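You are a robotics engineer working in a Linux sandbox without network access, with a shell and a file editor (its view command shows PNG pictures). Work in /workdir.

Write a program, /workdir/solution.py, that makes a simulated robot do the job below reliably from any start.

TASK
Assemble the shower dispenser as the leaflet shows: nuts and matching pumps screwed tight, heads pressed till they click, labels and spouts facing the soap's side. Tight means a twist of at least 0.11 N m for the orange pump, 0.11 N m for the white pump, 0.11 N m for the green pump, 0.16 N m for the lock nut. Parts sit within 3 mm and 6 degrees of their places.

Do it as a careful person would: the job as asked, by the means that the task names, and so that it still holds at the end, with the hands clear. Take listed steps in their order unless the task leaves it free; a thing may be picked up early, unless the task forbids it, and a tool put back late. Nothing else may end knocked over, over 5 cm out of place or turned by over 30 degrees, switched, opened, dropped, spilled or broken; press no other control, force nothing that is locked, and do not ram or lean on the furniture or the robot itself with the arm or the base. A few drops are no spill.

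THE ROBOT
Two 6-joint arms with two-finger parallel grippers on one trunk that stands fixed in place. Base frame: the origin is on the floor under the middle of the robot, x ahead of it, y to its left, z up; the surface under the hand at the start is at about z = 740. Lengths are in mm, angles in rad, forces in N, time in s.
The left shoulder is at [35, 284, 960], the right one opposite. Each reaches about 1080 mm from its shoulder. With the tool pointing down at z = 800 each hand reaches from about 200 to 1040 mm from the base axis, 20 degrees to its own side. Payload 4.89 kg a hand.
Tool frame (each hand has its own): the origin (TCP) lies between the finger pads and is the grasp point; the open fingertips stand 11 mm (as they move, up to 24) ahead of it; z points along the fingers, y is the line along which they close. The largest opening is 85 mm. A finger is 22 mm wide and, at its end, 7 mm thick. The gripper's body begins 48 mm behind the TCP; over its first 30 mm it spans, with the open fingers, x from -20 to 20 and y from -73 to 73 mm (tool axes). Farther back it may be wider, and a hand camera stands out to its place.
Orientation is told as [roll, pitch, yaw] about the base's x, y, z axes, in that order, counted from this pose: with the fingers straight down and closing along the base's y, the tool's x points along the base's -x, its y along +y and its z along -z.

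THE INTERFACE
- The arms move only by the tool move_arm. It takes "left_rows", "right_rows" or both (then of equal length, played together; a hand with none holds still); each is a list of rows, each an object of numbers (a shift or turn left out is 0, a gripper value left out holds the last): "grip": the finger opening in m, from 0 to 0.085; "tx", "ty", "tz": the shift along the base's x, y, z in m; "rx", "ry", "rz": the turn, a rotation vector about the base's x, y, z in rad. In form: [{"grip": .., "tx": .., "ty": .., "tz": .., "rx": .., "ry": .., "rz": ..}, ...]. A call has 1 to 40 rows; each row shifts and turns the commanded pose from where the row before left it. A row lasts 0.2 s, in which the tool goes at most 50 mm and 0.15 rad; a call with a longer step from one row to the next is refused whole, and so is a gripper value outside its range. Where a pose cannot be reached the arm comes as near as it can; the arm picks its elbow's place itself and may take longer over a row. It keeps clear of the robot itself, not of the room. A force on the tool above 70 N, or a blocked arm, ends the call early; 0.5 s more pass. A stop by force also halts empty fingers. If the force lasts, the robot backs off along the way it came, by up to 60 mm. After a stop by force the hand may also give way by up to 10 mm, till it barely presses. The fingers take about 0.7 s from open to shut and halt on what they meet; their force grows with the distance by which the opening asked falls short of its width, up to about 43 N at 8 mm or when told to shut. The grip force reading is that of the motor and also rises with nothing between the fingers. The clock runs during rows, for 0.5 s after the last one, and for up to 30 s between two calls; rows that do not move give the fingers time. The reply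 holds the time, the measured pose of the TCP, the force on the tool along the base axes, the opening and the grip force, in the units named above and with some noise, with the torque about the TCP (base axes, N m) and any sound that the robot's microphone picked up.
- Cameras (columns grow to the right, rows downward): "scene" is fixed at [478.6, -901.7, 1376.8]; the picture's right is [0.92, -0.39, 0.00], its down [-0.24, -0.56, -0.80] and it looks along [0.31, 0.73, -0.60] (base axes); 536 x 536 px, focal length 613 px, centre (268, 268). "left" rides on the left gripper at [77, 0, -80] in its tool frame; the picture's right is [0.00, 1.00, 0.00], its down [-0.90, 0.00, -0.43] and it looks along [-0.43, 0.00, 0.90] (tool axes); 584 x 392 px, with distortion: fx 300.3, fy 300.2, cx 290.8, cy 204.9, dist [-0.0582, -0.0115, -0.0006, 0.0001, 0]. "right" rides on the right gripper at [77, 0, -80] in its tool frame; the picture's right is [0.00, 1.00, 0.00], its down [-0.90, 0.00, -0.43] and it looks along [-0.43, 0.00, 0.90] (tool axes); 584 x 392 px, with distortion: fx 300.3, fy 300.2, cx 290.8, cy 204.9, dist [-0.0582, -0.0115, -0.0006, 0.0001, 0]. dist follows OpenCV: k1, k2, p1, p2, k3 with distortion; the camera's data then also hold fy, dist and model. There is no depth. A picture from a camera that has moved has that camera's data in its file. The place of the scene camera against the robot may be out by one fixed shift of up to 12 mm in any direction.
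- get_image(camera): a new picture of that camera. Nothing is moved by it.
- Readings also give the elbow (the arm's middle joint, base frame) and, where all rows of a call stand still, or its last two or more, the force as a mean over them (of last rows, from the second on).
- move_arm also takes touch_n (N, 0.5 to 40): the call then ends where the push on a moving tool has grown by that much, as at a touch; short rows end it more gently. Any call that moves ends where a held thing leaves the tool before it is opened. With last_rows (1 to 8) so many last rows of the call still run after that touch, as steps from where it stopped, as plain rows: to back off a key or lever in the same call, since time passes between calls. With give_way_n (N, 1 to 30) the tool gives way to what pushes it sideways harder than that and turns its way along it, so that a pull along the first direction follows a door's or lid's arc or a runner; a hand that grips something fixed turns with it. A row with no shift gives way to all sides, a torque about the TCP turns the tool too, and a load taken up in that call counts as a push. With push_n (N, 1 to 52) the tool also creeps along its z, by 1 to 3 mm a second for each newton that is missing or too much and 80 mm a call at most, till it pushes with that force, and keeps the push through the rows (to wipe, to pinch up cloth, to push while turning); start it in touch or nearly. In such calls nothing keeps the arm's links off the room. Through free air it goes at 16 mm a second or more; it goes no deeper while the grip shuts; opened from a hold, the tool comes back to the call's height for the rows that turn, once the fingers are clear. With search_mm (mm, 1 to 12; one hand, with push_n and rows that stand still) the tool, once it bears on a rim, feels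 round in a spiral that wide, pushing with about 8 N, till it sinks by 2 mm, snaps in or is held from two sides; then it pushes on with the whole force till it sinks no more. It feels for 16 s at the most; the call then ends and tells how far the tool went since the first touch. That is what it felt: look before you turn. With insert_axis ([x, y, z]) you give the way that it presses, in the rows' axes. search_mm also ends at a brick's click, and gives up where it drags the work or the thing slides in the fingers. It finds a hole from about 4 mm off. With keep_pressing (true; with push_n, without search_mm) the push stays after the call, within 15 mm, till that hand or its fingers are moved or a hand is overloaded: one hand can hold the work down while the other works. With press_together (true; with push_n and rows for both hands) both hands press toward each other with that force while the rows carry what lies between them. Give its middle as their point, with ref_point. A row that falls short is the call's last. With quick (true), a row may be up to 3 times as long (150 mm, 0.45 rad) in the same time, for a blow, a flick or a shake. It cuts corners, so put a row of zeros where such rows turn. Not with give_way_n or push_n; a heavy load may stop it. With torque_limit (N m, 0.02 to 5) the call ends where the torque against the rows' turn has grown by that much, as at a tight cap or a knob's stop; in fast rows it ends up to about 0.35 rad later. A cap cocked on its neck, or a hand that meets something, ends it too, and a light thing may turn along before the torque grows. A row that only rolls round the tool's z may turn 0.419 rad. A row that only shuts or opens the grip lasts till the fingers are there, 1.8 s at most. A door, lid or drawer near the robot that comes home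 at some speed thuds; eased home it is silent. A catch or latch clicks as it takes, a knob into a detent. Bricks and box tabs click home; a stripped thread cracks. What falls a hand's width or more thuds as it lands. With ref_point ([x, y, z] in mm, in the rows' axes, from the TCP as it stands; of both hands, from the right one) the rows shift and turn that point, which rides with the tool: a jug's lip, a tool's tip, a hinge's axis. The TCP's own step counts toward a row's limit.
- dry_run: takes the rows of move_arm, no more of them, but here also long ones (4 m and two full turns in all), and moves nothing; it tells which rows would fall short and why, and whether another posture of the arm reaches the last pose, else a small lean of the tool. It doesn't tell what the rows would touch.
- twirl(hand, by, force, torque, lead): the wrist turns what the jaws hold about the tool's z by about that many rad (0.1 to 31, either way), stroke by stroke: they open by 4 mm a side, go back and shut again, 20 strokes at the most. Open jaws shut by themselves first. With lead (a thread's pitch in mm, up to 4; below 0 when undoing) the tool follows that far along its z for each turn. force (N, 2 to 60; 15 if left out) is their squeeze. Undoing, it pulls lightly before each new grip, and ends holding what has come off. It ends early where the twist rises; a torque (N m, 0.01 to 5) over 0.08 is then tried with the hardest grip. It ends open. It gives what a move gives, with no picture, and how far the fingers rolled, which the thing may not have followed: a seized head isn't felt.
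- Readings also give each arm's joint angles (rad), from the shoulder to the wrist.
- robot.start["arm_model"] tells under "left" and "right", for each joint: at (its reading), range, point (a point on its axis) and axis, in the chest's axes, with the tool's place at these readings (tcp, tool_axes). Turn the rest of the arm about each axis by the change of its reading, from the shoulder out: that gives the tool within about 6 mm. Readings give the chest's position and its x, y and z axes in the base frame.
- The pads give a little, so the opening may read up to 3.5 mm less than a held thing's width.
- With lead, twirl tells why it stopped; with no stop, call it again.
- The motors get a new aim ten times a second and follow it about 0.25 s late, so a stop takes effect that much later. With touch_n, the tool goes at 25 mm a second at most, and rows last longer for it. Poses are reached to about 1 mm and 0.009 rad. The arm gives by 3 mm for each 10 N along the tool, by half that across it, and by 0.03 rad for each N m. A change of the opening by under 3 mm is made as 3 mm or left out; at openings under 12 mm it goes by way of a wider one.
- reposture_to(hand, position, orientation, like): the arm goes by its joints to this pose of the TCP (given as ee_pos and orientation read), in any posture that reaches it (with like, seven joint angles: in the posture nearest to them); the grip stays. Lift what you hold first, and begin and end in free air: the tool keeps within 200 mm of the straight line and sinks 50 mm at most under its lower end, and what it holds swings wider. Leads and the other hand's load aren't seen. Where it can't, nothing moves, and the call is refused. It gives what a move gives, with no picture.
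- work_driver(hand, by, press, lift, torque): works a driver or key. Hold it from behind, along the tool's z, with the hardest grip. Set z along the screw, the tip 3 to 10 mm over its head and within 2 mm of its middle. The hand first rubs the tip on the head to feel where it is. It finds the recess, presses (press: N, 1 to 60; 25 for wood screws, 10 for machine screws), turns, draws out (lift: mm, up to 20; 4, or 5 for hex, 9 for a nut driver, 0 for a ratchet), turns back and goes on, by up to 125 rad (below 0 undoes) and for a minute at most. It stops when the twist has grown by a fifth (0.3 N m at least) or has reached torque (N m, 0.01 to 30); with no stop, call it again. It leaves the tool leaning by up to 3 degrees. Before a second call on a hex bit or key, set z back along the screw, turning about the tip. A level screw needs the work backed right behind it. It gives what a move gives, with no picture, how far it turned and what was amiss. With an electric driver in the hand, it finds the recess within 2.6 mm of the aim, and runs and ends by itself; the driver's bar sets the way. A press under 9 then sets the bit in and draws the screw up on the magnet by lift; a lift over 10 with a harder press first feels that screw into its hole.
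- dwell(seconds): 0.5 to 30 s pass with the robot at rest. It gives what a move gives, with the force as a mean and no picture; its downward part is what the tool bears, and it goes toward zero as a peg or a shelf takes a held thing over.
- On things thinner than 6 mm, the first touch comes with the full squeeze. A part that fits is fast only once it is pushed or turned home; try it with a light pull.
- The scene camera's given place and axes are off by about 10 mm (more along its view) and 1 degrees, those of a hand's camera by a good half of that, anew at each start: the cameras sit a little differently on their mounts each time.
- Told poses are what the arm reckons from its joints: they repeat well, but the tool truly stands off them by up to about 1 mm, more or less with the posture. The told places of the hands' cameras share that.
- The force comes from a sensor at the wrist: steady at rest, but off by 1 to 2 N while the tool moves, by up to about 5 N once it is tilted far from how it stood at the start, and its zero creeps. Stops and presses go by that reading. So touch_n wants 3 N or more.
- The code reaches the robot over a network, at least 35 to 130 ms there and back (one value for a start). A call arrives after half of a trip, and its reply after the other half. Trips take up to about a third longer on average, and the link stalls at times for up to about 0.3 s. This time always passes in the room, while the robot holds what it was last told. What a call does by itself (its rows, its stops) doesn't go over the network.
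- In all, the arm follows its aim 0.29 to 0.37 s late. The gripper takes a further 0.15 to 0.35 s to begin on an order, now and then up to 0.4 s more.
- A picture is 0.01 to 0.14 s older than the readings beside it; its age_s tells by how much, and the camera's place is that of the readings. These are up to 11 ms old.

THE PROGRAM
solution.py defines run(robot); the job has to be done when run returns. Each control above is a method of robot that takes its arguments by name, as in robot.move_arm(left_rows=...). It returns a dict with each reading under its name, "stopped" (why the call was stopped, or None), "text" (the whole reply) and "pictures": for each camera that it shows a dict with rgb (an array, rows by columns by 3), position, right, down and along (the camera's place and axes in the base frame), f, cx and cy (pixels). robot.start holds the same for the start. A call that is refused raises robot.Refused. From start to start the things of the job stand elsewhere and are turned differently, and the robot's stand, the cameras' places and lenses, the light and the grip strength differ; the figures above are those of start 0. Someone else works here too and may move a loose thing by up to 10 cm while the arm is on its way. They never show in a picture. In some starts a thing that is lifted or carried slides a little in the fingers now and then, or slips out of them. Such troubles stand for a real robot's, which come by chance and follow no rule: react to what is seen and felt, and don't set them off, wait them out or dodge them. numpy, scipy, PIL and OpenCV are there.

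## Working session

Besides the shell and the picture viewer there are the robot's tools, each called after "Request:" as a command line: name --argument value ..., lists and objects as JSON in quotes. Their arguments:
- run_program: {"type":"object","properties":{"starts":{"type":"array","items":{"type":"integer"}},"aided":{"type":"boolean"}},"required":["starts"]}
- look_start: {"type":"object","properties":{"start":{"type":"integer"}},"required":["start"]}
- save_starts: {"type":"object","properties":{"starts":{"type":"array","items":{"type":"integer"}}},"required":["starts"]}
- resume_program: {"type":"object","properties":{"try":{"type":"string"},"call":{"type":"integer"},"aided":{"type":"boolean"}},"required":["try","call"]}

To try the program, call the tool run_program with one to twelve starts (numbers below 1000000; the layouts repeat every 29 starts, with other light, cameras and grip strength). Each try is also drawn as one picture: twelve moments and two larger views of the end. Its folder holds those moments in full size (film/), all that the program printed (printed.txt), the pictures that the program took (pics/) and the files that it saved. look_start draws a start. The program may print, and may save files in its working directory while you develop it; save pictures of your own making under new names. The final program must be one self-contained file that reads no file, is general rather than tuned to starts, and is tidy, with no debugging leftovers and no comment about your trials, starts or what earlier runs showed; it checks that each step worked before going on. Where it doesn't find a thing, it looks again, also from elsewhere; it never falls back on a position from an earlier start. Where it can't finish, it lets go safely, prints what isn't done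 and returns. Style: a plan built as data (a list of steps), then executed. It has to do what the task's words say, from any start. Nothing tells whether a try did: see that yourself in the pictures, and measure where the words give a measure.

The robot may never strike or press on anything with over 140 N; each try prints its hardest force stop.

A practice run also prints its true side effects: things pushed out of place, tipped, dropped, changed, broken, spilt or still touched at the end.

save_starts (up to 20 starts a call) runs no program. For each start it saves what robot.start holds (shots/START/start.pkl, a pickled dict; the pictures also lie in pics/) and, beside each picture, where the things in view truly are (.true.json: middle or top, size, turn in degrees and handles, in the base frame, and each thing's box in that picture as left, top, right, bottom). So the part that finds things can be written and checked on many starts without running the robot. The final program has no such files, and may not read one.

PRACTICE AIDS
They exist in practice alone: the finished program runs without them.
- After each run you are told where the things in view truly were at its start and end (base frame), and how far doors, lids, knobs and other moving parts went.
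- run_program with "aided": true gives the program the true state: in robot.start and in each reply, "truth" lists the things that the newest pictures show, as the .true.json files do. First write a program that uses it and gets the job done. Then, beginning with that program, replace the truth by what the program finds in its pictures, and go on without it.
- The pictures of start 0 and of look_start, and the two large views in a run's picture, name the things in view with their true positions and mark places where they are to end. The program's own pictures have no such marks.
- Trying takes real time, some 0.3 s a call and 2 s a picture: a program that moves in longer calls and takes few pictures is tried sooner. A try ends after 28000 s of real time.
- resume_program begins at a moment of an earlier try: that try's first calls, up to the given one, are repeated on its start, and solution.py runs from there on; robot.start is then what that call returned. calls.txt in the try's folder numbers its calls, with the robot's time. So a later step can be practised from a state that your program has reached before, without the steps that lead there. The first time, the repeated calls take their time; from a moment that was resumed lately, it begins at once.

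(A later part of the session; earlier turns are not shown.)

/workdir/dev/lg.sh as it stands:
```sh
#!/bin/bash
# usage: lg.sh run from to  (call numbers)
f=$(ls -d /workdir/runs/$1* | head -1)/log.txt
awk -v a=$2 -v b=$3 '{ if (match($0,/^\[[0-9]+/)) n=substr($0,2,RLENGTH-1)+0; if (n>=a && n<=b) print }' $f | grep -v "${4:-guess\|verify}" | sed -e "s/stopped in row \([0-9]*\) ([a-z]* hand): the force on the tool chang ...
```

```bash
cd /workdir; dev/lg.sh 033_start204 384 490 "verify" | cut -c1-220; echo; dev/lg.sh 033_start212 50 780 "verify\|guess\|seen\|measure\|feel\|push\|move_arm {'push\|twirl\|lowered\|mate" | cut -c1-200
```

```text
[384 1426s] measure rack 2 [-0.78 -0.07 0. ] [ 0. 0. -0.] 0.91
[384 1426s] inspect head 2 [0.31 1.83 0. ] [0. 0. 0.01] 0.73
[384 1426s] ===== press press the head at x = 72 mm of the rack
[384 1426s] take head left tilts 0.79 0.79 width 23.8 to [668. -15. 740.]
[389 1444s] measure head 2 [-0.12 -0.05 0. ] [0. 0. 0.] 0.98
[391 1448s] feel touch7 [1.15 1.66 1.49] [ 6. 1.8 -3.2]
Mishap: the fingers met something on their way round the head
[443 1553s] take head left tilts 0.79 0.79 width 23.8 to [668. -15. 740.]
[447 1567s] measure head 2 [-0.11 0.47 0. ] [ 0. 0. -0.] 0.98
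[449 1571s] feel None [ 0.17 0.8 -0.31] [ 2.4 2.9 -1.9]
[450 1572s] gripped head 23.7 [ 1.4 2.6 -2.2] [-0.64 0.07 -0.06]
[455 1590s] seen head [-5.04 2.45 2.71] [ 0. -0.01 -0.16] 0.82 apart 2.65 SLID
[457 1594s] feel touch10[-0.01 -0.34 3.9 ] [0.1 0.8 0.4]
[459 1598s] take head right tilts 0.0 0.0 width 23.8 to [ 794. -188. 884.]
[464 1618s] measure head 2 [-2.63 1.13 0. ] [ 0. 0. -0.02] 0.9
[466 1622s] feel None [ 0.13 0.06 -0.64] [-0.1 0.5 -0.2]
[467 1624s] gripped head 24.1 [0.1 0.3 0.3] [-0.12 -0.08 0.54]
[471 1631s] seen head [-0.17 0.03 -0.25] [-0. 0. -0.] 0.81 apart 0.21 
[473 1635s] seen head [-0.14 -0.17 -0.24] [ 0. 0. -0.01] 0.81 apart 0.28 
[473 1635s] measure rack 2 [1.15 0.6 0. ] [0. 0. 0.] 0.88
[473 1635s] mate [-0.08 -0.14 0. ] 0.75
[475 1639s] feel touch9[0.19 0.1 9.1 ] [-0.7 -0.3 -0.8]
[475 1639s] lowered [0.06 0.22 6.1 ]
[476 1641s] push 15 [ 795.2 -186.8 919.5] 0.9 [-2.3 -0.5 14.2] None
[477 1642s] push 25 [ 795.5 -186.8 918. ] 2.5 [-3.4 -0.6 23.4] None
[478 1644s] move_arm {'push_n': 35} -> [795.6, -186.8, 912.7] [0.0, -0.014, -0.004] 23.7 {'heard': 'snap'}
[478 1644s] push 35 [ 795.6 -186.8 912.7] 7.7 [-2.3 -0.8 29.7] snap
[483 1651s] measure rack 2 [-0.88 -0.25 0. ] [ 0. 0. -0.01] 0.85
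[483 1651s] inspect head 2 [-0.05 1.41 0. ] [0. 0. 0.01] 0.87
[483 1651s] ===== lay lay the dish at x = 0 mm of the rack
[483 1651s] take dish left tilts 0.28 0.28 width 74.2 to [ 728. -115. 746.]
[488 1668s] measure dish 2 [0.3 0.39 0. ] [ 0. 0. -0.] 0.76
[490 1672s] feel None [0.17 0.54 0.03] [ 0.5 1.6 -1.6]

[50 94s] found rack (([808.4, -3.3, 740. ]), -90)
[50 94s] found bar (([663. , 228.7, 751.5]), 88)
[50 94s] found orange bottle (([ 881.6, -306.5, 740. ]), 73)
[50 94s] label orange bottle [-0.01 1.56 0.03 0.05]
[50 94s] found green bottle (([ 932.4, -114.7, 740. ]), 30)
[50 94s] label green bottle [0.84 0.01 0.06 0.14]
[50 94s] found white bottle (([ 755. , -476.2, 740. ]), 38)
[50 94s] label white bottle [-0. 0.01 1.56 0.03]
[50 94s] found dish (([799.3, 235.9, 740. ]), 161)
[50 94s] found soap (([912.3, 179.8, 740. ]), 90)
[50 94s] found holder (([ 675.9, -272.6, 740. ]), 107)
[50 94s] found head (([651.9, 8.2, 740. ]), -146)
[50 94s] found head (([943.5, 71.6, 740. ]), -16)
[50 94s] found head (([852.1, 344.9, 740. ]), -171)
[50 94s] found orange pump (([ 868.7, -427. , 755.1]), 53)
[50 94s] found green pump (([ 734. , -244.8, 755. ]), -120)
[50 94s] found nut (([ 811.9, -214.5, 740. ]), 4)
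[50 94s] found nut (([637.6, -65.8, 740. ]), -2)
[50 94s] found white pump (([ 754.7, -199.9, 754.1]), -137)
[50 94s] ===== make_room
[50 94s] ===== lay lay the orange bottle at x = -72 mm of the rack
[50 94s] take orange bottle right tilts 0.0 0.0 width 47.4 to [809. 69. 746.]
[58 142s] gripped orange bottle 46.2 [-0.7 0.5 2. ] [-0.63 0.03 -0.66]
Mishap: the orange bottle slipped out of the fingers
[110 237s] found orange bottle (([ 904.3, -147.2, 766.2]), -30)
[110 237s] label orange bottle [-0.03 nan 1.1 -0.01]
[110 237s] found green bottle (([ 928.7, -125.7, 766.1]), -21)
[110 237s] label green bottle [ 1.06 nan 0.05 -0.03]
[110 237s] take orange bottle right tilts 0.02 0.0 width 47.4 to [ 698. -116. 764.]
[118 272s] gripped orange bottle 46.2 [-0.6 -0.5 1.1] [ 0.36 -0.19 -0.45]
[127 292s] take orange bottle right tilts 0.79 0.79 width 47.4 to [809. 68. 746.]
[134 309s] gripped orange bottle 46.2 [-0.6 -2.1 -1.2] [-0.16 -0.16 -0.38]
[144 334s] take orange bottle right tilts 0.79 0.79 width 47.4 to [809. 68. 746.]
[151 349s] gripped orange bottle 46.2 [ 0.2 -1.5 -1.5] [-0.4 0.08 -0.2 ]
[162 375s] inspect orange bottle 2 [-0.03 0.8 0. ] [ 0. 0. -0.01] 0.87
[162 375s] ===== lay lay the white bottle at x = 0 mm of the rack
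[162 375s] take white bottle right tilts 0.0 0.0 width 47.4 to [808. -2. 746.]
[169 389s] gripped white bottle 46.2 [-0.1 -0.3 0.1] [ 0.07 0.37 -0.16]
[180 414s] inspect white bottle 2 [-0.11 -1.08 0. ] [0. 0. 0.01] 0.89
[180 414s] ===== lay lay the green bottle at x = 72 mm of the rack
[180 414s] take green bottle right tilts 0.31 0.26 width 47.4 to [898. -76. 764.]
[187 429s] gripped green bottle 46.2 [-0.3 -0.1 -0.6] [-0.52 -0.14 0.29]
[196 450s] take green bottle right tilts 0.88 0.79 width 51 to [ 698. -116. 740.]
[203 462s] gripped green bottle 54.4 [-0.2 0.3 4.7] [ 2.24 2.06 -2.51]
Mishap: the fingers missed the green bottle
[254 555s] take green bottle right tilts 0.86 0.79 width 51 to [ 698. -116. 740.]
[262 580s] gripped green bottle 53.6 [ 0.3 -0.5 2.4] [ 0.11 0.33 -0.87]
[270 597s] take green bottle right tilts 0.0 0.0 width 47.4 to [808. -75. 746.]
[277 613s] gripped green bottle 46.2 [0.2 0.4 0.6] [-0.63 -0.25 -0.56]
[287 631s] take green bottle right tilts 0.0 0.0 width 47.4 to [808. -75. 746.]
[294 647s] gripped green bottle 46.2 [-1.3 -0.4 3.2] [-0.08 -0.13 -1.06]
[305 670s] inspect green bottle 2 [0.61 0.11 0. ] [ 0. 0. -0.01] 0.91
[305 670s] ===== lay lay the bar at x = 0 mm of the rack
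[305 670s] take bar right tilts 0.0 0.0 width 39.6 to [808. -2. 846.]
[312 683s] gripped bar 40.0 [-1. -0.1 1.4] [ 0.21 0.3 -0.71]
[325 705s] inspect bar 2 [-0.15 -0.66 0. ] [ 0. 0. -0.] 0.87
[325 705s] ===== draw draw the white bottle at x = 0 mm of the rack
[325 705s] pull 0
[325 705s] ===== screw screw the nut at x = -126 mm of the rack
[325 705s] take nut left tilts 0.0 0.0 width 23.5 to [809. 124. 851.]
[333 731s] gripped nut 22.9 [-1.1 0.1 0. ] [-0.1 0.34 0.76]
[343 749s] take nut left tilts 0.0 0.0 width 23.5 to [809. 124. 851.]
[350 761s] gripped nut 22.9 [-0.4 0. 0.2] [ 0.06 0.21 -0.14]
Mishap: the nut slipped out of the fingers
[405 863s] found nut (([641.8, -70.1, 740. ]), 1)
[405 863s] take nut left tilts 0.0 0.0 width 23.5 to [809. 123. 851.]
[412 881s] gripped nut 22.6 [-0.8 -0.2 0.9] [0.22 0.43 0.06]
[428 1061s] inspect nut 2 [-0.26 0.14 0. ] [0. 0. 0.] 0.93
[428 1061s] ===== screw screw the nut at x = 126 mm of the rack
[428 1061s] take nut right tilts 0.0 0.0 width 23.5 to [ 808. -129. 851.]
[436 1082s] gripped nut 24.1 [-0.3 0.2 1. ] [ 0.32 -0.05 -0.44]
[452 1260s] inspect nut 2 [ 0.32 -0.25 0. ] [0. 0. 0.] 0.89
[452 1260s] ===== screw screw the orange pump at x = -72 mm of the rack
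[452 1260s] take orange pump right tilts 0.27 1.31 width 28.4 to [809. 71. 866.]
[459 1275s] gripped orange pump 28.9 [ 0.1 -0.2 0.3] [-0.27 0.08 0.39]
[477 1322s] gripped orange pump 28.9 [-0.6 0.1 -0.2] [ 0.17 -0.11 -0.2 ]
[485 1423s] inspect orange pump 2 [ 0.19 -0.04 0. ] [0. 0. 0.] 0.84
[485 1423s] ===== screw screw the white pump at x = 0 mm of the rack
[485 1423s] take white pump right tilts 0.01 0.0 width 28.4 to [678. 104. 754.]
[493 1447s] gripped white pump 28.1 [ 0.2 -0.3 0. ] [ 0.31 0.71 -0.26]
[501 1462s] take white pump left tilts 0.79 0.79 width 28.4 to [808. -3. 866.]
[509 1486s] gripped white pump 28.1 [-4.6 0.6 1.1] [ 0.28 -0.18 -0.06]
[527 1531s] gripped white pump 28.1 [-0.1 -0.3 0.5] [-0.16 0.02 -0.29]
[535 1631s] inspect white pump 2 [ 0.4 -0.45 0. ] [0. 0. 0.] 0.73
[535 1631s] ===== screw screw the green pump at x = 72 mm of the rack
[535 1631s] take green pump right tilts 0.28 1.31 width 28.4 to [808. -74. 866.]
[542 1645s] gripped green pump 28.1 [ 0.3 0. -0.6] [-0.16 -0.14 -0.08]
[559 1683s] gripped green pump 28.9 [ 0.8 -0.1 -0.3] [-0.03 -0.02 -0.49]
[567 1782s] inspect green pump 2 [0.2 0.14 0. ] [0. 0. 0.] 0.87
[567 1782s] ===== press press the head at x = -72 mm of the rack
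[567 1782s] take head left tilts 0.0 0.0 width 23.8 to [808. 70. 884.]
[575 1804s] gripped head 23.7 [-0.8 0.2 0. ] [-0.29 -0.35 -0.36]
[590 1828s] inspect head 2 [ 0.45 -0.47 0. ] [ 0. 0. -0.02] 0.94
[590 1828s] ===== press press the head at x = 0 mm of the rack
[590 1828s] take head left tilts 0.0 0.0 width 23.8 to [808. -3. 884.]
[597 1840s] gripped head 23.7 [-0.6 -0.2 0.6] [-0.11 -0.04 -0.36]
[613 1865s] inspect head 2 [0.76 0.34 0. ] [0. 0. 0.01] 0.91
[613 1865s] ===== press press the head at x = 72 mm of the rack
[613 1865s] take head left tilts 0.26 0.26 width 23.8 to [678. 104. 740.]
[620 1880s] gripped head 23.7 [-1.5 0.6 0.2] [-0.54 0.97 0.34]
[628 1897s] take head right tilts 0.0 0.0 width 23.8 to [807. -75. 884.]
[637 1921s] gripped head 23.7 [0.4 0.4 0.8] [-0.77 0.15 -0.06]
[652 1946s] inspect head 2 [0.36 0.22 0. ] [ 0. 0. -0.02] 0.89
[652 1946s] ===== lay lay the dish at x = 0 mm of the rack
[652 1946s] take dish left tilts 0.28 0.28 width 74.2 to [742. -1. 746.]
[660 1968s] gripped dish 74.7 [-2.3 0.3 1.3] [0.44 0.27 0.16]
[673 1993s] inspect dish 2 [ 0.04 -0.75 0. ] [ 0. 0. -0.] 0.92
[673 1993s] ===== lay lay the soap at x = 0 mm of the rack
[673 1993s] take soap left tilts 0.28 0.28 width 60.8 to [743. -3. 750.]
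[680 2008s] gripped soap 62.2 [0.5 0.4 2.3] [ 0.29 0.07 -0.67]
[690 2028s] take soap left tilts 0.28 0.28 width 60.8 to [743. -3. 750.]
[697 2040s] gripped soap 62.2 [0.1 1.3 1.8] [-0.37 0.5 -0.17]
Mishap: the soap slipped out of the fingers
[756 2157s] found soap (([930.4, 179.7, 740. ]), 89)
[756 2157s] take soap left tilts 0.28 0.28 width 60.8 to [742. -3. 750.]
[763 2173s] gripped soap 62.2 [0.7 0.3 2.2] [0.06 0.51 0.12]
[776 2195s] inspect soap 2 [-0.45 0.01 -0. ] [0. 0. 0.] 1.0
```

```bash
cd /workdir; grep -h "twirl " runs/033_*/log.txt | grep -o "'stopped': .*" | sed 's/[0-9]\+\.[0-9]\+/N/g' | sort | uniq -c; grep -h "twirl " runs/033_*/log.txt | grep -o "'stopped': .*" | sort | uniq -c | sort -rn | head -20; grep -h Mishap runs/033_*/log.txt | sort | uniq -c
```

```text
     60 'stopped': 'the twist at the wrist rose to the torque asked for'}
     60 'stopped': 'the twist at the wrist rose to the torque asked for'}
      1 Mishap: the fingers met something on their way round the head
      1 Mishap: the fingers missed the green bottle
      1 Mishap: the fingers missed the nut
      1 Mishap: the fingers missed the white pump
      1 Mishap: the nut slipped out of the fingers
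      1 Mishap: the orange bottle slipped out of the fingers
      1 Mishap: the orange pump is not where it was
      1 Mishap: the soap slipped out of the fingers
      1 Mishap: the white bottle slipped out of the fingers
      1 Mishap: the white pump is not where it was
```

Request:
run_program --starts '[215,216,217,218,219,220,221,222,223,224,225,226]'

```text
start 215: the program ran to its end; ended at 1938 s after 638 calls; force stops 0; side effects: none; picture: runs/034_start215/film.png
truly, at the start (base frame, mm): shower rack middle [770.0, -102.0, 803.0], turned -92.0 degrees; shampoo bottle middle [794.0, -335.0, 803.0], turned -49.0 degrees; conditioner bottle middle [690.0, -549.0, 803.0], turned 36.0 degrees; body wash bottle middle [826.0, -423.0, 803.0], turned 68.0 degrees; lock bar middle [652.0, 119.0, 754.0], turned -92.0 degrees; teal soap dish middle [884.0, 233.0, 748.0], turned -3.0 degrees; pink soap middle [785.0, 134.0, 751.0], turned -123.0 degrees; orange pump middle [874.0, -150.0, 754.0], turned 52.0 degrees; pump head middle [901.0, 140.0, 750.0], turned 91.0 degrees; white pump middle [889.0, -505.0, 754.0], turned -8.0 degrees; pump head middle [850.0, 155.0, 750.0], turned 174.0 degrees; green pump middle [659.0, -95.0, 754.0], turned -53.0 degrees; pump head middle [898.0, 53.0, 750.0], turned 29.0 degrees; lock nut middle [880.0, -275.0, 747.0], turned -156.0 degrees; lock nut middle [918.0, -456.0, 747.0], turned 123.0 degrees; pump holder middle [695.0, -395.0, 777.0], turned -90.0 degrees
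truly, at the end (base frame, mm): shower rack middle [769.0, -102.0, 803.0], turned -92.0 degrees; shampoo bottle middle [804.0, -31.0, 809.0], turned -91.0 degrees; conditioner bottle middle [802.0, -104.0, 809.0], turned -91.0 degrees; body wash bottle middle [799.0, -175.0, 809.0], turned -92.0 degrees; lock bar middle [802.0, -103.0, 849.0], turned -92.0 degrees; teal soap dish middle [736.0, -101.0, 754.0], turned -92.0 degrees; pink soap middle [735.0, -101.0, 761.0], turned -92.0 degrees; orange pump middle [804.0, -31.0, 844.0], turned -79.0 degrees; pump head middle [796.0, -31.0, 894.0], turned -92.0 degrees; white pump middle [802.0, -104.0, 844.0], turned 135.0 degrees; pump head middle [791.0, -175.0, 896.0], turned -91.0 degrees; green pump middle [799.0, -175.0, 844.0], turned 162.0 degrees; pump head middle [793.0, -104.0, 894.0], turned -93.0 degrees; lock nut middle [796.0, -229.0, 858.0], turned 90.0 degrees; lock nut middle [806.0, 23.0, 858.0], turned 57.0 degrees
[98] Mishap: the white bottle slipped out of the fingers
[338] Mishap: the green pump is not where it was
[563] Mishap: the soap slipped out of the fingers
calls 638, real 2680s, cpu 101s

start 216: the program ran to its end; ended at 2009 s after 554 calls; force stops 0; side effects: none; picture: runs/034_start216/film.png
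truly, at the start (base frame, mm): shower rack middle [764.0, -68.0, 803.0], turned -89.0 degrees; shampoo bottle middle [785.0, -294.0, 803.0], turned -97.0 degrees; conditioner bottle middle [839.0, -522.0, 803.0], turned -74.0 degrees; body wash bottle middle [629.0, -169.0, 803.0], turned -20.0 degrees; lock bar middle [670.0, 157.0, 754.0], turned -90.0 degrees; teal soap dish middle [928.0, -29.0, 748.0], turned -48.0 degrees; pink soap middle [834.0, 249.0, 751.0], turned 50.0 degrees; orange pump middle [617.0, -336.0, 754.0], turned -129.0 degrees; pump head middle [897.0, 89.0, 750.0], turned -9.0 degrees; white pump middle [857.0, -326.0, 754.0], turned -175.0 degrees; pump head middle [852.0, 111.0, 750.0], turned -174.0 degrees; green pump middle [768.0, -425.0, 754.0], turned -69.0 degrees; pump head middle [740.0, 129.0, 750.0], turned -157.0 degrees; lock nut middle [920.0, -235.0, 747.0], turned 65.0 degrees; lock nut middle [627.0, -31.0, 747.0], turned 162.0 degrees; pump holder middle [692.0, -323.0, 777.0], turned -83.0 degrees
truly, at the end (base frame, mm): shower rack middle [764.0, -69.0, 803.0], turned -90.0 degrees; shampoo bottle middle [796.0, 4.0, 809.0], turned -90.0 degrees; conditioner bottle middle [797.0, -67.0, 809.0], turned -90.0 degrees; body wash bottle middle [796.0, -140.0, 809.0], turned -90.0 degrees; lock bar middle [796.0, -68.0, 849.0], turned -90.0 degrees; teal soap dish middle [731.0, -68.0, 754.0], turned 90.0 degrees; pink soap middle [730.0, -69.0, 761.0], turned 90.0 degrees; orange pump middle [796.0, 4.0, 844.0], turned 17.0 degrees; pump head middle [788.0, -67.0, 894.0], turned -90.0 degrees; white pump middle [797.0, -68.0, 844.0], turned -25.0 degrees; pump head middle [787.0, -140.0, 894.0], turned -90.0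 degrees; green pump middle [796.0, -140.0, 844.0], turned 75.0 degrees; pump head middle [787.0, 4.0, 894.0], turned -89.0 degrees; lock nut middle [797.0, -194.0, 858.0], turned 17.0 degrees; lock nut middle [795.0, 58.0, 858.0], turned 174.0 degrees
[277] Mishap: the white pump is not screwed tight
calls 554, real 2986s, cpu 68s

start 217: the program ran to its end; ended at 1517 s after 438 calls; force stops 0; side effects: none; picture: runs/034_start217/film.png
truly, at the start (base frame, mm): shower rack middle [763.0, -165.0, 803.0], turned -90.0 degrees; shampoo bottle middle [896.0, -481.0, 803.0], turned -151.0 degrees; conditioner bottle middle [731.0, -634.0, 803.0], turned 74.0 degrees; body wash bottle middle [857.0, -389.0, 803.0], turned 79.0 degrees; lock bar middle [653.0, 75.0, 754.0], turned -90.0 degrees; teal soap dish middle [914.0, 86.0, 748.0], turned 15.0 degrees; pink soap middle [804.0, 67.0, 751.0], turned -105.0 degrees; orange pump middle [776.0, -454.0, 754.0], turned -115.0 degrees; pump head middle [927.0, -19.0, 750.0], turned 34.0 degrees; white pump middle [629.0, -567.0, 762.0], turned -68.0 degrees; pump head middle [904.0, -84.0, 750.0], turned 105.0 degrees; green pump middle [622.0, -197.0, 754.0], turned 112.0 degrees; pump head middle [751.0, 180.0, 750.0], turned 50.0 degrees; lock nut middle [779.0, -361.0, 747.0], turned -53.0 degrees; lock nut middle [848.0, -566.0, 747.0], turned -121.0 degrees; bar rest middle [653.0, 75.0, 746.0], turned -90.0 degrees
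truly, at the end (base frame, mm): shower rack middle [763.0, -165.0, 803.0], turned -90.0 degrees; shampoo bottle middle [795.0, -92.0, 809.0], turned -90.0 degrees; conditioner bottle middle [795.0, -164.0, 809.0], turned -90.0 degrees; body wash bottle middle [795.0, -236.0, 809.0], turned -91.0 degrees; lock bar middle [795.0, -164.0, 849.0], turned -90.0 degrees; teal soap dish middle [729.0, -165.0, 754.0], turned 90.0 degrees; pink soap middle [729.0, -164.0, 761.0], turned -90.0 degrees; orange pump middle [795.0, -92.0, 844.0], turned 141.0 degrees; pump head middle [786.0, -236.0, 894.0], turned -91.0 degrees; white pump middle [795.0, -164.0, 844.0], turned -152.0 degrees; pump head middle [786.0, -92.0, 894.0], turned -89.0 degrees; green pump middle [795.0, -236.0, 844.0], turned 128.0 degrees; pump head middle [786.0, -164.0, 894.0], turned -91.0 degrees; lock nut middle [795.0, -291.0, 858.0], turned -93.0 degrees; lock nut middle [795.0, -39.0, 858.0], turned -118.0 degrees; pump holder middle [680.0, -490.0, 777.0], turned -94.0 degrees
calls 438, real 2276s, cpu 58s

start 218: the program ran to its end; ended at 1544 s after 442 calls; force stops 0; side effects: none; picture: runs/034_start218/film.png
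truly, at the start (base frame, mm): shower rack middle [763.0, -165.0, 803.0], turned -90.0 degrees; shampoo bottle middle [641.0, -232.0, 803.0], turned 15.0 degrees; conditioner bottle middle [929.0, -525.0, 803.0], turned 26.0 degrees; body wash bottle middle [829.0, -387.0, 803.0], turned 88.0 degrees; lock bar middle [664.0, 57.0, 754.0], turned -89.0 degrees; teal soap dish middle [791.0, 48.0, 748.0], turned -80.0 degrees; pink soap middle [919.0, -211.0, 751.0], turned -10.0 degrees; orange pump middle [890.0, -295.0, 754.0], turned 0.0 degrees; pump head middle [913.0, 9.0, 750.0], turned 142.0 degrees; white pump middle [889.0, -398.0, 754.0], turned 108.0 degrees; pump head middle [905.0, -100.0, 750.0], turned 104.0 degrees; green pump middle [721.0, -420.0, 754.0], turned -99.0 degrees; pump head middle [827.0, 174.0, 750.0], turned 75.0 degrees; lock nut middle [650.0, -161.0, 747.0], turned 53.0 degrees; lock nut middle [624.0, -114.0, 747.0], turned 95.0 degrees; bar rest middle [664.0, 57.0, 746.0], turned -89.0 degrees
truly, at the end (base frame, mm): shower rack middle [763.0, -165.0, 803.0], turned -90.0 degrees; shampoo bottle middle [795.0, -93.0, 809.0], turned -90.0 degrees; conditioner bottle middle [795.0, -165.0, 809.0], turned -90.0 degrees; body wash bottle middle [795.0, -238.0, 809.0], turned -90.0 degrees; lock bar middle [795.0, -166.0, 849.0], turned -90.0 degrees; teal soap dish middle [729.0, -165.0, 754.0], turned 90.0 degrees; pink soap middle [729.0, -165.0, 761.0], turned -90.0 degrees; orange pump middle [795.0, -93.0, 844.0], turned 56.0 degrees; pump head middle [786.0, -238.0, 894.0], turned -91.0 degrees; white pump middle [795.0, -165.0, 844.0], turned 109.0 degrees; pump head middle [786.0, -93.0, 894.0], turned -90.0 degrees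; green pump middle [795.0, -238.0, 844.0], turned 50.0 degrees; pump head middle [786.0, -165.0, 894.0], turned -90.0 degrees; lock nut middle [794.0, -291.0, 858.0], turned 3.0 degrees; lock nut middle [795.0, -39.0, 858.0], turned 94.0 degrees; pump holder middle [682.0, -493.0, 777.0], turned -76.0 degrees
calls 442, real 2292s, cpu 57s

start 219: the program ran to its end; ended at 1252 s after 590 calls; force stops 0; side effects: none; picture: runs/034_start219/film.png
truly, at the start (base frame, mm): shower rack middle [777.0, -68.0, 803.0], turned -87.0 degrees; shampoo bottle middle [930.0, 7.0, 803.0], turned -37.0 degrees; conditioner bottle middle [836.0, -498.0, 803.0], turned 172.0 degrees; body wash bottle middle [889.0, -336.0, 803.0], turned -148.0 degrees; lock bar middle [659.0, 173.0, 754.0], turned -93.0 degrees; teal soap dish middle [798.0, 202.0, 748.0], turned 88.0 degrees; pink soap middle [938.0, 118.0, 751.0], turned -95.0 degrees; orange pump middle [669.0, -465.0, 754.0], turned 32.0 degrees; pump head middle [949.0, 254.0, 750.0], turned 150.0 degrees; white pump middle [796.0, -430.0, 754.0], turned 147.0 degrees; pump head middle [887.0, 291.0, 750.0], turned -177.0 degrees; green pump middle [625.0, -278.0, 754.0], turned -23.0 degrees; pump head middle [766.0, 290.0, 750.0], turned -40.0 degrees; lock nut middle [676.0, -499.0, 747.0], turned 153.0 degrees; lock nut middle [948.0, -206.0, 747.0], turned 74.0 degrees; bar rest middle [659.0, 173.0, 746.0], turned -93.0 degrees
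truly, at the end (base frame, mm): shower rack middle [778.0, -68.0, 803.0], turned -88.0 degrees; shampoo bottle middle [807.0, 6.0, 809.0], turned -88.0 degrees; conditioner bottle middle [810.0, -68.0, 809.0], turned -87.0 degrees; body wash bottle middle [814.0, -139.0, 809.0], turned -87.0 degrees; lock bar middle [743.0, 45.0, 751.0], turned -90.0 degrees; teal soap dish middle [798.0, 202.0, 748.0], turned 88.0 degrees; pink soap middle [938.0, 118.0, 751.0], turned -95.0 degrees; orange pump middle [669.0, -465.0, 754.0], turned 32.0 degrees; pump head middle [949.0, 254.0, 750.0], turned 150.0 degrees; white pump middle [796.0, -430.0, 754.0], turned 147.0 degrees; pump head middle [887.0, 291.0, 750.0], turned -177.0 degrees; green pump middle [625.0, -278.0, 754.0], turned -23.0 degrees; pump head middle [766.0, 290.0, 750.0], turned -40.0 degrees; lock nut middle [676.0, -499.0, 747.0], turned 153.0 degrees; lock nut middle [948.0, -206.0, 747.0], turned 74.0 degrees
[117] Mishap: the bar slipped out of the fingers
[203] Mishap: the bar does not go in
[265] Mishap: the fingers met something on their way round the bar
[323] Mishap: the fingers met something on their way round the bar
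[393] Mishap: the bar does not go in
[455] Mishap: the fingers met something on their way round the bar
[513] Mishap: the fingers met something on their way round the bar
[583] Mishap: the bar does not go in
[583] Giving up (too many mishaps). Not done: lay the bar at x = 0 mm of the rack; draw the white bottle at x = 0 mm of the rack; screw the nut at x = -126 mm of the rack; screw the nut at x = 126 mm of the rack; screw the orange pump at x = -72 mm of the rack; screw the white pump at x = 0 mm of the rack; screw the green pump at x = 72 mm of the rack; press the head at x = -72 mm of the rack; press the head at x = 0 mm of the rack; press the head at x = 72 mm of the rack; lay the dish at x = 0 mm of the rack; lay the soap at x = 0 mm of the rack
calls 590, real 1602s, cpu 80s

start 220: the program ran to its end; ended at 2031 s after 667 calls; force stops 0; side effects: none; picture: runs/034_start220/film.png
truly, at the start (base frame, mm): shower rack middle [785.0, 49.0, 803.0], turned 91.0 degrees; shampoo bottle middle [908.0, -94.0, 803.0], turned -163.0 degrees; conditioner bottle middle [790.0, -178.0, 803.0], turned -39.0 degrees; body wash bottle middle [909.0, -180.0, 803.0], turned -109.0 degrees; lock bar middle [660.0, 282.0, 754.0], turned -89.0 degrees; teal soap dish middle [825.0, 335.0, 748.0], turned 27.0 degrees; pink soap middle [920.0, 80.0, 751.0], turned 89.0 degrees; orange pump middle [630.0, -55.0, 754.0], turned 32.0 degrees; pump head middle [926.0, 198.0, 750.0], turned -170.0 degrees; white pump middle [819.0, -367.0, 754.0], turned 100.0 degrees; pump head middle [787.0, 240.0, 750.0], turned 56.0 degrees; green pump middle [883.0, -303.0, 754.0], turned 133.0 degrees; pump head middle [649.0, 79.0, 750.0], turned 70.0 degrees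; lock nut middle [642.0, 2.0, 747.0], turned 16.0 degrees; lock nut middle [610.0, -173.0, 747.0], turned -139.0 degrees; pump holder middle [695.0, -245.0, 777.0], turned -90.0 degrees
truly, at the end (base frame, mm): shower rack middle [752.0, 50.0, 803.0], turned 91.0 degrees; shampoo bottle middle [722.0, -24.0, 809.0], turned 92.0 degrees; conditioner bottle middle [720.0, 49.0, 809.0], turned 92.0 degrees; body wash bottle middle [719.0, 121.0, 809.0], turned 92.0 degrees; lock bar middle [720.0, 49.0, 849.0], turned -88.0 degrees; teal soap dish middle [786.0, 51.0, 754.0], turned -89.0 degrees; pink soap middle [786.0, 51.0, 761.0], turned -88.0 degrees; orange pump middle [722.0, -24.0, 844.0], turned 37.0 degrees; pump head middle [730.0, 49.0, 894.0], turned 92.0 degrees; white pump middle [720.0, 49.0, 844.0], turned 1.0 degrees; pump head middle [731.0, -24.0, 894.0], turned 91.0 degrees; green pump middle [719.0, 121.0, 844.0], turned -179.0 degrees; pump head middle [728.0, 121.0, 894.0], turned 92.0 degrees; lock nut middle [717.0, 175.0, 858.0], turned 29.0 degrees; lock nut middle [723.0, -77.0, 858.0], turned -132.0 degrees
[388] Mishap: the soap slipped out of the fingers
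[480] Mishap: the soap does not sit right
[576] Mishap: the soap slipped out of the fingers
calls 667, real 2808s, cpu 77s

start 221: the program ran to its end; ended at 1814 s after 585 calls; force stops 0; side effects: none; picture: runs/034_start221/film.png
truly, at the start (base frame, mm): shower rack middle [763.0, -65.0, 803.0], turned -90.0 degrees; shampoo bottle middle [783.0, -499.0, 803.0], turned -93.0 degrees; conditioner bottle middle [678.0, -526.0, 803.0], turned -13.0 degrees; body wash bottle middle [902.0, -410.0, 803.0], turned 112.0 degrees; lock bar middle [649.0, 163.0, 754.0], turned -92.0 degrees; teal soap dish middle [910.0, 195.0, 748.0], turned 170.0 degrees; pink soap middle [782.0, 221.0, 751.0], turned 127.0 degrees; orange pump middle [803.0, -326.0, 754.0], turned -114.0 degrees; pump head middle [899.0, -107.0, 750.0], turned -156.0 degrees; white pump middle [819.0, -279.0, 752.0], turned 27.0 degrees; pump head middle [732.0, 128.0, 750.0], turned -84.0 degrees; green pump middle [643.0, -118.0, 754.0], turned -5.0 degrees; pump head middle [637.0, -40.0, 750.0], turned 80.0 degrees; lock nut middle [630.0, -336.0, 747.0], turned 82.0 degrees; lock nut middle [789.0, -386.0, 747.0], turned 58.0 degrees; bar rest middle [649.0, 163.0, 746.0], turned -92.0 degrees
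truly, at the end (base frame, mm): shower rack middle [762.0, -65.0, 803.0], turned -90.0 degrees; shampoo bottle middle [794.0, 7.0, 809.0], turned -91.0 degrees; conditioner bottle middle [795.0, -64.0, 809.0], turned -91.0 degrees; body wash bottle middle [794.0, -137.0, 809.0], turned -87.0 degrees; lock bar middle [793.0, -65.0, 849.0], turned -90.0 degrees; teal soap dish middle [729.0, -64.0, 754.0], turned 90.0 degrees; pink soap middle [728.0, -64.0, 761.0], turned 90.0 degrees; orange pump middle [794.0, 7.0, 844.0], turned 165.0 degrees; pump head middle [785.0, -137.0, 893.0], turned -90.0 degrees; white pump middle [795.0, -64.0, 844.0], turned 116.0 degrees; pump head middle [785.0, 7.0, 894.0], turned -91.0 degrees; green pump middle [794.0, -137.0, 844.0], turned 30.0 degrees; pump head middle [786.0, -64.0, 894.0], turned -91.0 degrees; lock nut middle [795.0, 61.0, 858.0], turned 88.0 degrees; lock nut middle [794.0, -191.0, 858.0], turned 40.0 degrees
[227] Mishap: the white pump is not where it was
[442] Mishap: the head does not sit right
calls 585, real 2675s, cpu 65s

start 222: the program ran to its end; ended at 1567 s after 473 calls; force stops 0; side effects: none; picture: runs/034_start222/film.png
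truly, at the start (base frame, mm): shower rack middle [769.0, -145.0, 803.0], turned -91.0 degrees; shampoo bottle middle [913.0, -165.0, 803.0], turned 10.0 degrees; conditioner bottle middle [746.0, -638.0, 803.0], turned 85.0 degrees; body wash bottle middle [928.0, -275.0, 803.0], turned -61.0 degrees; lock bar middle [670.0, 57.0, 754.0], turned -90.0 degrees; teal soap dish middle [796.0, 146.0, 748.0], turned 1.0 degrees; pink soap middle [748.0, 59.0, 751.0], turned 82.0 degrees; orange pump middle [617.0, -522.0, 754.0], turned 71.0 degrees; pump head middle [632.0, -222.0, 750.0], turned 68.0 degrees; white pump middle [661.0, -280.0, 754.0], turned 51.0 degrees; pump head middle [615.0, -47.0, 750.0], turned -10.0 degrees; green pump middle [857.0, -412.0, 754.0], turned -64.0 degrees; pump head middle [877.0, 36.0, 750.0], turned 50.0 degrees; lock nut middle [842.0, -519.0, 747.0], turned -165.0 degrees; lock nut middle [779.0, -501.0, 747.0], turned 0.0 degrees; bar rest middle [670.0, 57.0, 746.0], turned -90.0 degrees
truly, at the end (base frame, mm): shower rack middle [769.0, -145.0, 803.0], turned -90.0 degrees; shampoo bottle middle [801.0, -73.0, 809.0], turned -89.0 degrees; conditioner bottle middle [801.0, -145.0, 809.0], turned -91.0 degrees; body wash bottle middle [800.0, -217.0, 809.0], turned -92.0 degrees; lock bar middle [801.0, -145.0, 849.0], turned -90.0 degrees; teal soap dish middle [734.0, -145.0, 754.0], turned 90.0 degrees; pink soap middle [734.0, -145.0, 761.0], turned 90.0 degrees; orange pump middle [801.0, -73.0, 844.0], turned -175.0 degrees; pump head middle [792.0, -145.0, 894.0], turned -90.0 degrees; white pump middle [801.0, -145.0, 844.0], turned -25.0 degrees; pump head middle [793.0, -72.0, 894.0], turned -92.0 degrees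; green pump middle [800.0, -217.0, 844.0], turned 53.0 degrees; pump head middle [791.0, -216.0, 894.0], turned -91.0 degrees; lock nut middle [801.0, -19.0, 858.0], turned -166.0 degrees; lock nut middle [800.0, -271.0, 858.0], turned -49.0 degrees
[229] Mishap: the white pump is not where it was
calls 473, real 2326s, cpu 61s

start 223: the program ran to its end; ended at 1359 s after 418 calls; force stops 0; side effects: shower pump2 on the floor; shower holder was pushed out of place; shower pump1 is still touched; picture: runs/034_start223/film.png
truly, at the start (base frame, mm): shower rack middle [773.0, -94.0, 803.0], turned -88.0 degrees; shampoo bottle middle [747.0, -545.0, 803.0], turned 95.0 degrees; conditioner bottle middle [929.0, -177.0, 803.0], turned -137.0 degrees; body wash bottle middle [913.0, -304.0, 803.0], turned -104.0 degrees; lock bar middle [647.0, 123.0, 754.0], turned -88.0 degrees; teal soap dish middle [913.0, 67.0, 748.0], turned -14.0 degrees; pink soap middle [900.0, 212.0, 751.0], turned 13.0 degrees; orange pump middle [629.0, -410.0, 754.0], turned 72.0 degrees; pump head middle [732.0, 148.0, 750.0], turned 175.0 degrees; white pump middle [734.0, -329.0, 754.0], turned 178.0 degrees; pump head middle [925.0, 144.0, 750.0], turned 139.0 degrees; green pump middle [642.0, -178.0, 754.0], turned -55.0 degrees; pump head middle [931.0, -53.0, 750.0], turned -145.0 degrees; lock nut middle [839.0, -389.0, 747.0], turned 164.0 degrees; lock nut middle [778.0, -388.0, 747.0], turned -148.0 degrees; pump holder middle [686.0, -386.0, 777.0], turned -93.0 degrees
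truly, at the end (base frame, mm): shower rack middle [773.0, -93.0, 803.0], turned -88.0 degrees; shampoo bottle middle [803.0, -21.0, 809.0], turned -89.0 degrees; conditioner bottle middle [805.0, -92.0, 809.0], turned -88.0 degrees; body wash bottle middle [807.0, -165.0, 809.0], turned -89.0 degrees; lock bar middle [805.0, -93.0, 849.0], turned -88.0 degrees; teal soap dish middle [913.0, 67.0, 748.0], turned -14.0 degrees; pink soap middle [900.0, 212.0, 751.0], turned 13.0 degrees; orange pump middle [803.0, -21.0, 844.0], turned -117.0 degrees; white pump middle [661.0, 5.0, 778.0], turned 124.0 degrees; pump head middle [925.0, 144.0, 750.0], turned 139.0 degrees; green pump middle [342.0, -807.0, 15.0], turned 61.0 degrees; lock nut middle [801.0, 33.0, 858.0], turned 173.0 degrees; lock nut middle [808.0, -219.0, 858.0], turned -163.0 degrees; bar rest middle [648.0, 123.0, 746.0], turned -88.0 degrees; pump holder middle [648.0, -94.0, 780.0], turned -69.0 degrees; leaflet middle [1085.0, 61.0, 873.0], turned -92.0 degrees
[61] Mishap: the orange bottle slipped out of the fingers
[251] Mishap: the nut is not where it was
[418] Mishap: there is no clear path
[418] Mishap: there is no clear path
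[418] Mishap: there is no clear path
[418] Mishap: there is no clear path
[418] Mishap: there is no clear path
[418] Mishap: there is no clear path
[418] Mishap: there is no clear path
[418] Mishap: there is no clear path
[418] Giving up (too many mishaps). Not done: screw the white pump at x = 0 mm of the rack; screw the green pump at x = 72 mm of the rack; press the head at x = -72 mm of the rack; press the head at x = 0 mm of the rack; press the head at x = 72 mm of the rack; lay the dish at x = 0 mm of the rack; lay the soap at x = 0 mm of the rack
[418] Mishap: there is no clear path
[418] Mishap: the hand has no way back
calls 418, real 2086s, cpu 171s

start 224: the program ran to its end; ended at 1498 s after 444 calls; force stops 0; side effects: none; picture: runs/034_start224/film.png
truly, at the start (base frame, mm): shower rack middle [763.0, 35.0, 803.0], turned -90.0 degrees; shampoo bottle middle [641.0, -421.0, 803.0], turned -77.0 degrees; conditioner bottle middle [871.0, -374.0, 803.0], turned 80.0 degrees; body wash bottle middle [893.0, -243.0, 803.0], turned -99.0 degrees; lock bar middle [650.0, 270.0, 754.0], turned -86.0 degrees; teal soap dish middle [827.0, 358.0, 748.0], turned 26.0 degrees; pink soap middle [913.0, 72.0, 751.0], turned -155.0 degrees; orange pump middle [906.0, -89.0, 754.0], turned -135.0 degrees; pump head middle [948.0, -7.0, 750.0], turned 101.0 degrees; white pump middle [647.0, -290.0, 762.0], turned 120.0 degrees; pump head middle [879.0, 203.0, 750.0], turned 164.0 degrees; green pump middle [636.0, -172.0, 754.0], turned 53.0 degrees; pump head middle [802.0, 235.0, 750.0], turned 14.0 degrees; lock nut middle [618.0, -118.0, 747.0], turned 129.0 degrees; lock nut middle [778.0, -207.0, 747.0], turned -128.0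 degrees; pump holder middle [695.0, -229.0, 777.0], turned -92.0 degrees
truly, at the end (base frame, mm): shower rack middle [763.0, 35.0, 803.0], turned -90.0 degrees; shampoo bottle middle [795.0, 107.0, 809.0], turned -89.0 degrees; conditioner bottle middle [795.0, 35.0, 809.0], turned -89.0 degrees; body wash bottle middle [795.0, -37.0, 809.0], turned -89.0 degrees; lock bar middle [794.0, 35.0, 849.0], turned -90.0 degrees; teal soap dish middle [729.0, 35.0, 754.0], turned 90.0 degrees; pink soap middle [730.0, 35.0, 761.0], turned -90.0 degrees; orange pump middle [795.0, 107.0, 844.0], turned 48.0 degrees; pump head middle [786.0, -37.0, 894.0], turned -90.0 degrees; white pump middle [795.0, 35.0, 844.0], turned -119.0 degrees; pump head middle [786.0, 107.0, 894.0], turned -91.0 degrees; green pump middle [795.0, -37.0, 844.0], turned 123.0 degrees; pump head middle [786.0, 35.0, 894.0], turned -90.0 degrees; lock nut middle [795.0, 161.0, 858.0], turned 141.0 degrees; lock nut middle [795.0, -91.0, 858.0], turned -116.0 degrees
calls 444, real 2253s, cpu 58s

start 225: the program ran to its end; ended at 1749 s after 510 calls; force stops 0; side effects: none; picture: runs/034_start225/film.png
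truly, at the start (base frame, mm): shower rack middle [763.0, 35.0, 803.0], turned -90.0 degrees; shampoo bottle middle [875.0, -165.0, 803.0], turned -41.0 degrees; conditioner bottle middle [815.0, -273.0, 803.0], turned 167.0 degrees; body wash bottle middle [912.0, 84.0, 803.0], turned 168.0 degrees; lock bar middle [646.0, 213.0, 754.0], turned -86.0 degrees; teal soap dish middle [833.0, 348.0, 748.0], turned -93.0 degrees; pink soap middle [829.0, 259.0, 751.0], turned -8.0 degrees; orange pump middle [615.0, -233.0, 754.0], turned 147.0 degrees; pump head middle [909.0, 345.0, 750.0], turned 175.0 degrees; white pump middle [703.0, -380.0, 754.0], turned -6.0 degrees; pump head middle [670.0, 388.0, 750.0], turned -109.0 degrees; green pump middle [771.0, -409.0, 754.0], turned -11.0 degrees; pump head middle [740.0, 245.0, 750.0], turned 116.0 degrees; lock nut middle [888.0, 170.0, 747.0], turned -139.0 degrees; lock nut middle [913.0, -29.0, 747.0], turned -177.0 degrees; pump holder middle [678.0, -224.0, 777.0], turned -109.0 degrees
truly, at the end (base frame, mm): shower rack middle [763.0, 35.0, 803.0], turned -90.0 degrees; shampoo bottle middle [795.0, 106.0, 809.0], turned -89.0 degrees; conditioner bottle middle [795.0, 34.0, 809.0], turned -91.0 degrees; body wash bottle middle [795.0, -37.0, 809.0], turned -89.0 degrees; lock bar middle [795.0, 34.0, 849.0], turned -90.0 degrees; teal soap dish middle [729.0, 35.0, 754.0], turned -90.0 degrees; pink soap middle [729.0, 35.0, 761.0], turned 90.0 degrees; orange pump middle [795.0, 106.0, 844.0], turned -107.0 degrees; pump head middle [786.0, 34.0, 894.0], turned -89.0 degrees; white pump middle [795.0, 34.0, 844.0], turned 103.0 degrees; pump head middle [786.0, 106.0, 894.0], turned -91.0 degrees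; green pump middle [795.0, -37.0, 844.0], turned 54.0 degrees; pump head middle [786.0, -38.0, 894.0], turned -88.0 degrees; lock nut middle [795.0, 161.0, 858.0], turned -138.0 degrees; lock nut middle [795.0, -91.0, 858.0], turned 15.0 degrees
[368] Mishap: the fingers missed the head
calls 510, real 2621s, cpu 63s

start 226: the program ran to its end; ended at 1702 s after 483 calls; force stops 0; side effects: none; picture: runs/034_start226/film.png
truly, at the start (base frame, mm): shower rack middle [763.0, -115.0, 803.0], turned -90.0 degrees; shampoo bottle middle [767.0, -597.0, 803.0], turned -102.0 degrees; conditioner bottle middle [793.0, -425.0, 803.0], turned -140.0 degrees; body wash bottle middle [938.0, -324.0, 803.0], turned 7.0 degrees; lock bar middle [665.0, 118.0, 754.0], turned -89.0 degrees; teal soap dish middle [895.0, 163.0, 748.0], turned 83.0 degrees; pink soap middle [747.0, 254.0, 751.0], turned -3.0 degrees; orange pump middle [882.0, -250.0, 754.0], turned -9.0 degrees; pump head middle [813.0, 166.0, 750.0], turned 96.0 degrees; white pump middle [821.0, -332.0, 755.0], turned -6.0 degrees; pump head middle [826.0, 110.0, 750.0], turned -89.0 degrees; green pump middle [912.0, -445.0, 754.0], turned -146.0 degrees; pump head middle [851.0, 255.0, 750.0], turned 116.0 degrees; lock nut middle [870.0, -71.0, 747.0], turned -24.0 degrees; lock nut middle [650.0, -180.0, 747.0], turned 28.0 degrees; pump holder middle [681.0, -405.0, 777.0], turned -77.0 degrees
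truly, at the end (base frame, mm): shower rack middle [763.0, -115.0, 803.0], turned -90.0 degrees; shampoo bottle middle [795.0, -43.0, 809.0], turned -89.0 degrees; conditioner bottle middle [795.0, -115.0, 809.0], turned -90.0 degrees; body wash bottle middle [795.0, -187.0, 809.0], turned -90.0 degrees; lock bar middle [795.0, -115.0, 849.0], turned -90.0 degrees; teal soap dish middle [729.0, -116.0, 754.0], turned 90.0 degrees; pink soap middle [728.0, -115.0, 761.0], turned -90.0 degrees; orange pump middle [795.0, -43.0, 844.0], turned -150.0 degrees; pump head middle [786.0, -187.0, 894.0], turned -90.0 degrees; white pump middle [795.0, -115.0, 844.0], turned 92.0 degrees; pump head middle [786.0, -43.0, 894.0], turned -92.0 degrees; green pump middle [795.0, -187.0, 844.0], turned 105.0 degrees; pump head middle [786.0, -115.0, 894.0], turned -90.0 degrees; lock nut middle [795.0, -241.0, 858.0], turned -130.0 degrees; lock nut middle [795.0, 11.0, 858.0], turned 36.0 degrees
calls 483, real 2417s, cpu 62s
```

```bash
cd /workdir; dev/lg.sh 034_start223 320 420 "verify\|guess" | cut -c1-220; tail -12 runs/034_start223/calls.txt | cut -c1-260
```

```text
[352 936s] tumble green pump [ 790. -160. 854.] [ 0.07 -1. -0.06] 0.51 [0.0, 0.34]
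[352 936s] tumble green pump [ 790. -160. 854.] [ 0.07 -1. -0.06] 0.51 [0.0, 0.34]
[352 936s] found holder (([645.4, -93.5, 740. ]), 111)
[352 936s] found green pump False
[352 936s] found nut (([ 781.3, -362.5, 740. ]), 3)
[352 936s] take nut right tilts 0.0 0.0 width 23.5 to [ 808. -218. 851.]
[357 982s] measure nut 2 [-0.05 -0.44 0. ] [0. 0. 0.02] 1.0
[359 985s] feel None [0.12 0.11 0.74] [-1.2 -0.9 0.4]
[360 987s] gripped nut 23.1 [-0.4 -1. 1.4] [-0.16 0.26 -1.04]
[364 992s] seen nut [ 0.15 0.03 -0.04] [-0. 0.01 -0. ] 0.92 apart 0.04 
[366 995s] seen nut [-0.17 0.15 -0.23] [ 0. 0.01 -0. ] 0.9 apart 0.32 
[366 995s] measure rack 2 [0.96 0.03 0. ] [ 0. 0. -0.] 0.89
[366 995s] mate [-0.31 -0.78 0. ] 0.97
[368 999s] feel touch11-0.27 -0.39 9. ] [-1.3 -1.1 0.9]
[368 999s] lowered [-0.38 -0.34 6. ]
[369 1064s] twirl {'hand': 'right', 'by': 31.0, 'force': 15, 'torque': 0.22, 'lead': 1.0} -> [807.6, -219.0, 882.9] [0.007, -0.011, -2.586] 34.4 {'fingers rolled': 18.5, 
[369 1064s] twirled 5.24
[370 1127s] twirl {'hand': 'right', 'by': 31.0, 'force': 15, 'torque': 0.22, 'lead': 1.0} -> [808.1, -218.8, 880.8] [-0.004, -0.011, -2.588] 34.4 {'fingers rolled': 15.70
[370 1127s] twirled 3.14
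[371 1161s] twirl {'hand': 'right', 'by': 21.733494374209787, 'force': 15, 'torque': 0.22, 'lead': 1.0} -> [808.2, -219.3, 879.7] [-0.003, 0.012, -0.08] 34.4 {'fingers ro
[371 1161s] twirled 2.04
[376 1168s] measure rack 2 [-0.23 -0.43 0. ] [ 0. 0. -0.] 0.86
[376 1168s] inspect nut 2 [ 0.61 -0.04 0. ] [0. 0. 0.] 0.92
[376 1168s] ===== screw screw the orange pump at x = -72 mm of the rack
[376 1168s] take orange pump right tilts 0.52 1.05 width 28.4 to [803. -20. 866.]
[380 1178s] measure orange pump 2 [-0.11 -0.07 0.83] [-0.01 0. -0.01] 0.9
[382 1182s] feel None [ 0.03 -0.33 -0.15] [ 0.7 -2.5 0.9]
[383 1183s] gripped orange pump 28.8 [ 1.3 -2.1 1.3] [-0.42 0.16 -0.06]
[387 1192s] seen orange pump [-0.1 0.09 -0.04] [-0. 0.01 0. ] 0.88 apart 0.11 
[389 1197s] seen orange pump [-1.19 0.04 0.5 ] [-0. 0.01 0. ] 0.85 apart 0.39 
[389 1197s] measure rack 1 [-0.39 -0.05 0. ] [0. 0. 0.] 0.93
[389 1197s] mate [0.73 0.2 0. ] 0.76
[391 1204s] feel touch28-0.13 0.05 16.99] [ 1.8 -3. 1.7]
[391 1204s] lowered [-0.01 -0.05 13.99]
[397 1217s] measure rack 2 [ 0. -0.07 0. ] [ 0. 0. -0.] 0.89
[399 1220s] feel None [-0.26 0.03 0.47] [-0.8 -0.2 0. ]
[400 1222s] gripped orange pump 27.9 [-1.3 0.8 1.7] [ 0.19 0.29 -0.57]
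[401 1223s] feel touch3[-0.36 0.33 9.57] [-1.3 0.5 2.1]
[402 1289s] twirl {'hand': 'right', 'by': 27.41545760672517, 'force': 15, 'torque': 0.16, 'lead': 3.6} -> [802.9, -21.1, 890.8] [-0.009, -0.009, -2.33] 42.0 {'fingers rol
[402 1289s] twirled 7.46
[403 1326s] twirl {'hand': 'right', 'by': 15.023619917565387, 'force': 15, 'torque': 0.16, 'lead': 3.6} -> [802.7, -20.9, 887.9] [0.007, 0.01, -1.305] 42.0 {'fingers roll
[403 1326s] twirled 4.56
[408 1333s] measure rack 2 [ 0.19 -0.22 0. ] [ 0. 0. -0.] 0.85
[408 1333s] inspect orange pump 2 [-0.3 -0.41 0. ] [0. 0. 0.] 0.91
[408 1333s] ===== screw screw the white pump at x = 0 mm of the rack
[408 1333s] take white pump left tilts 0.52 1.05 width 28.4 to [805. -93. 866.]
[413 1352s] measure white pump 2 [-0.01 -0.14 -0.22] [ 0. -0. 0.01] 0.91
[415 1356s] feel None [0.8 0.26 0.36] [ 0.5 -1. 0.4]
[416 1358s] gripped white pump 27.9 [ 0.3 -0.8 0.3] [ 0.32 -0.15 -0.12]
Mishap: there is no clear path
Mishap: there is no clear path
Mishap: there is no clear path
Mishap: there is no clear path
Mishap: there is no clear path
Mishap: there is no clear path
Mishap: there is no clear path
Mishap: there is no clear path
Giving up (too many mishaps). Not done: screw the white pump at x = 0 mm of the rack; screw the green pump at x = 72 mm of the rack; press the head at x = -72 mm of the r
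Mishap: there is no clear path
Mishap: the hand has no way back
407 1333.4 s move_arm
408 1333.5 s get_image
409 1341.7 s move_arm
410 1349.0 s move_arm
411 1349.0 s get_image
412 1352.4 s move_arm
413 1352.4 s get_image
414 1354.0 s move_arm
415 1356.1 s move_arm
416 1357.6 s move_arm
417 1357.7 s get_image
418 1359.2 s move_arm
```

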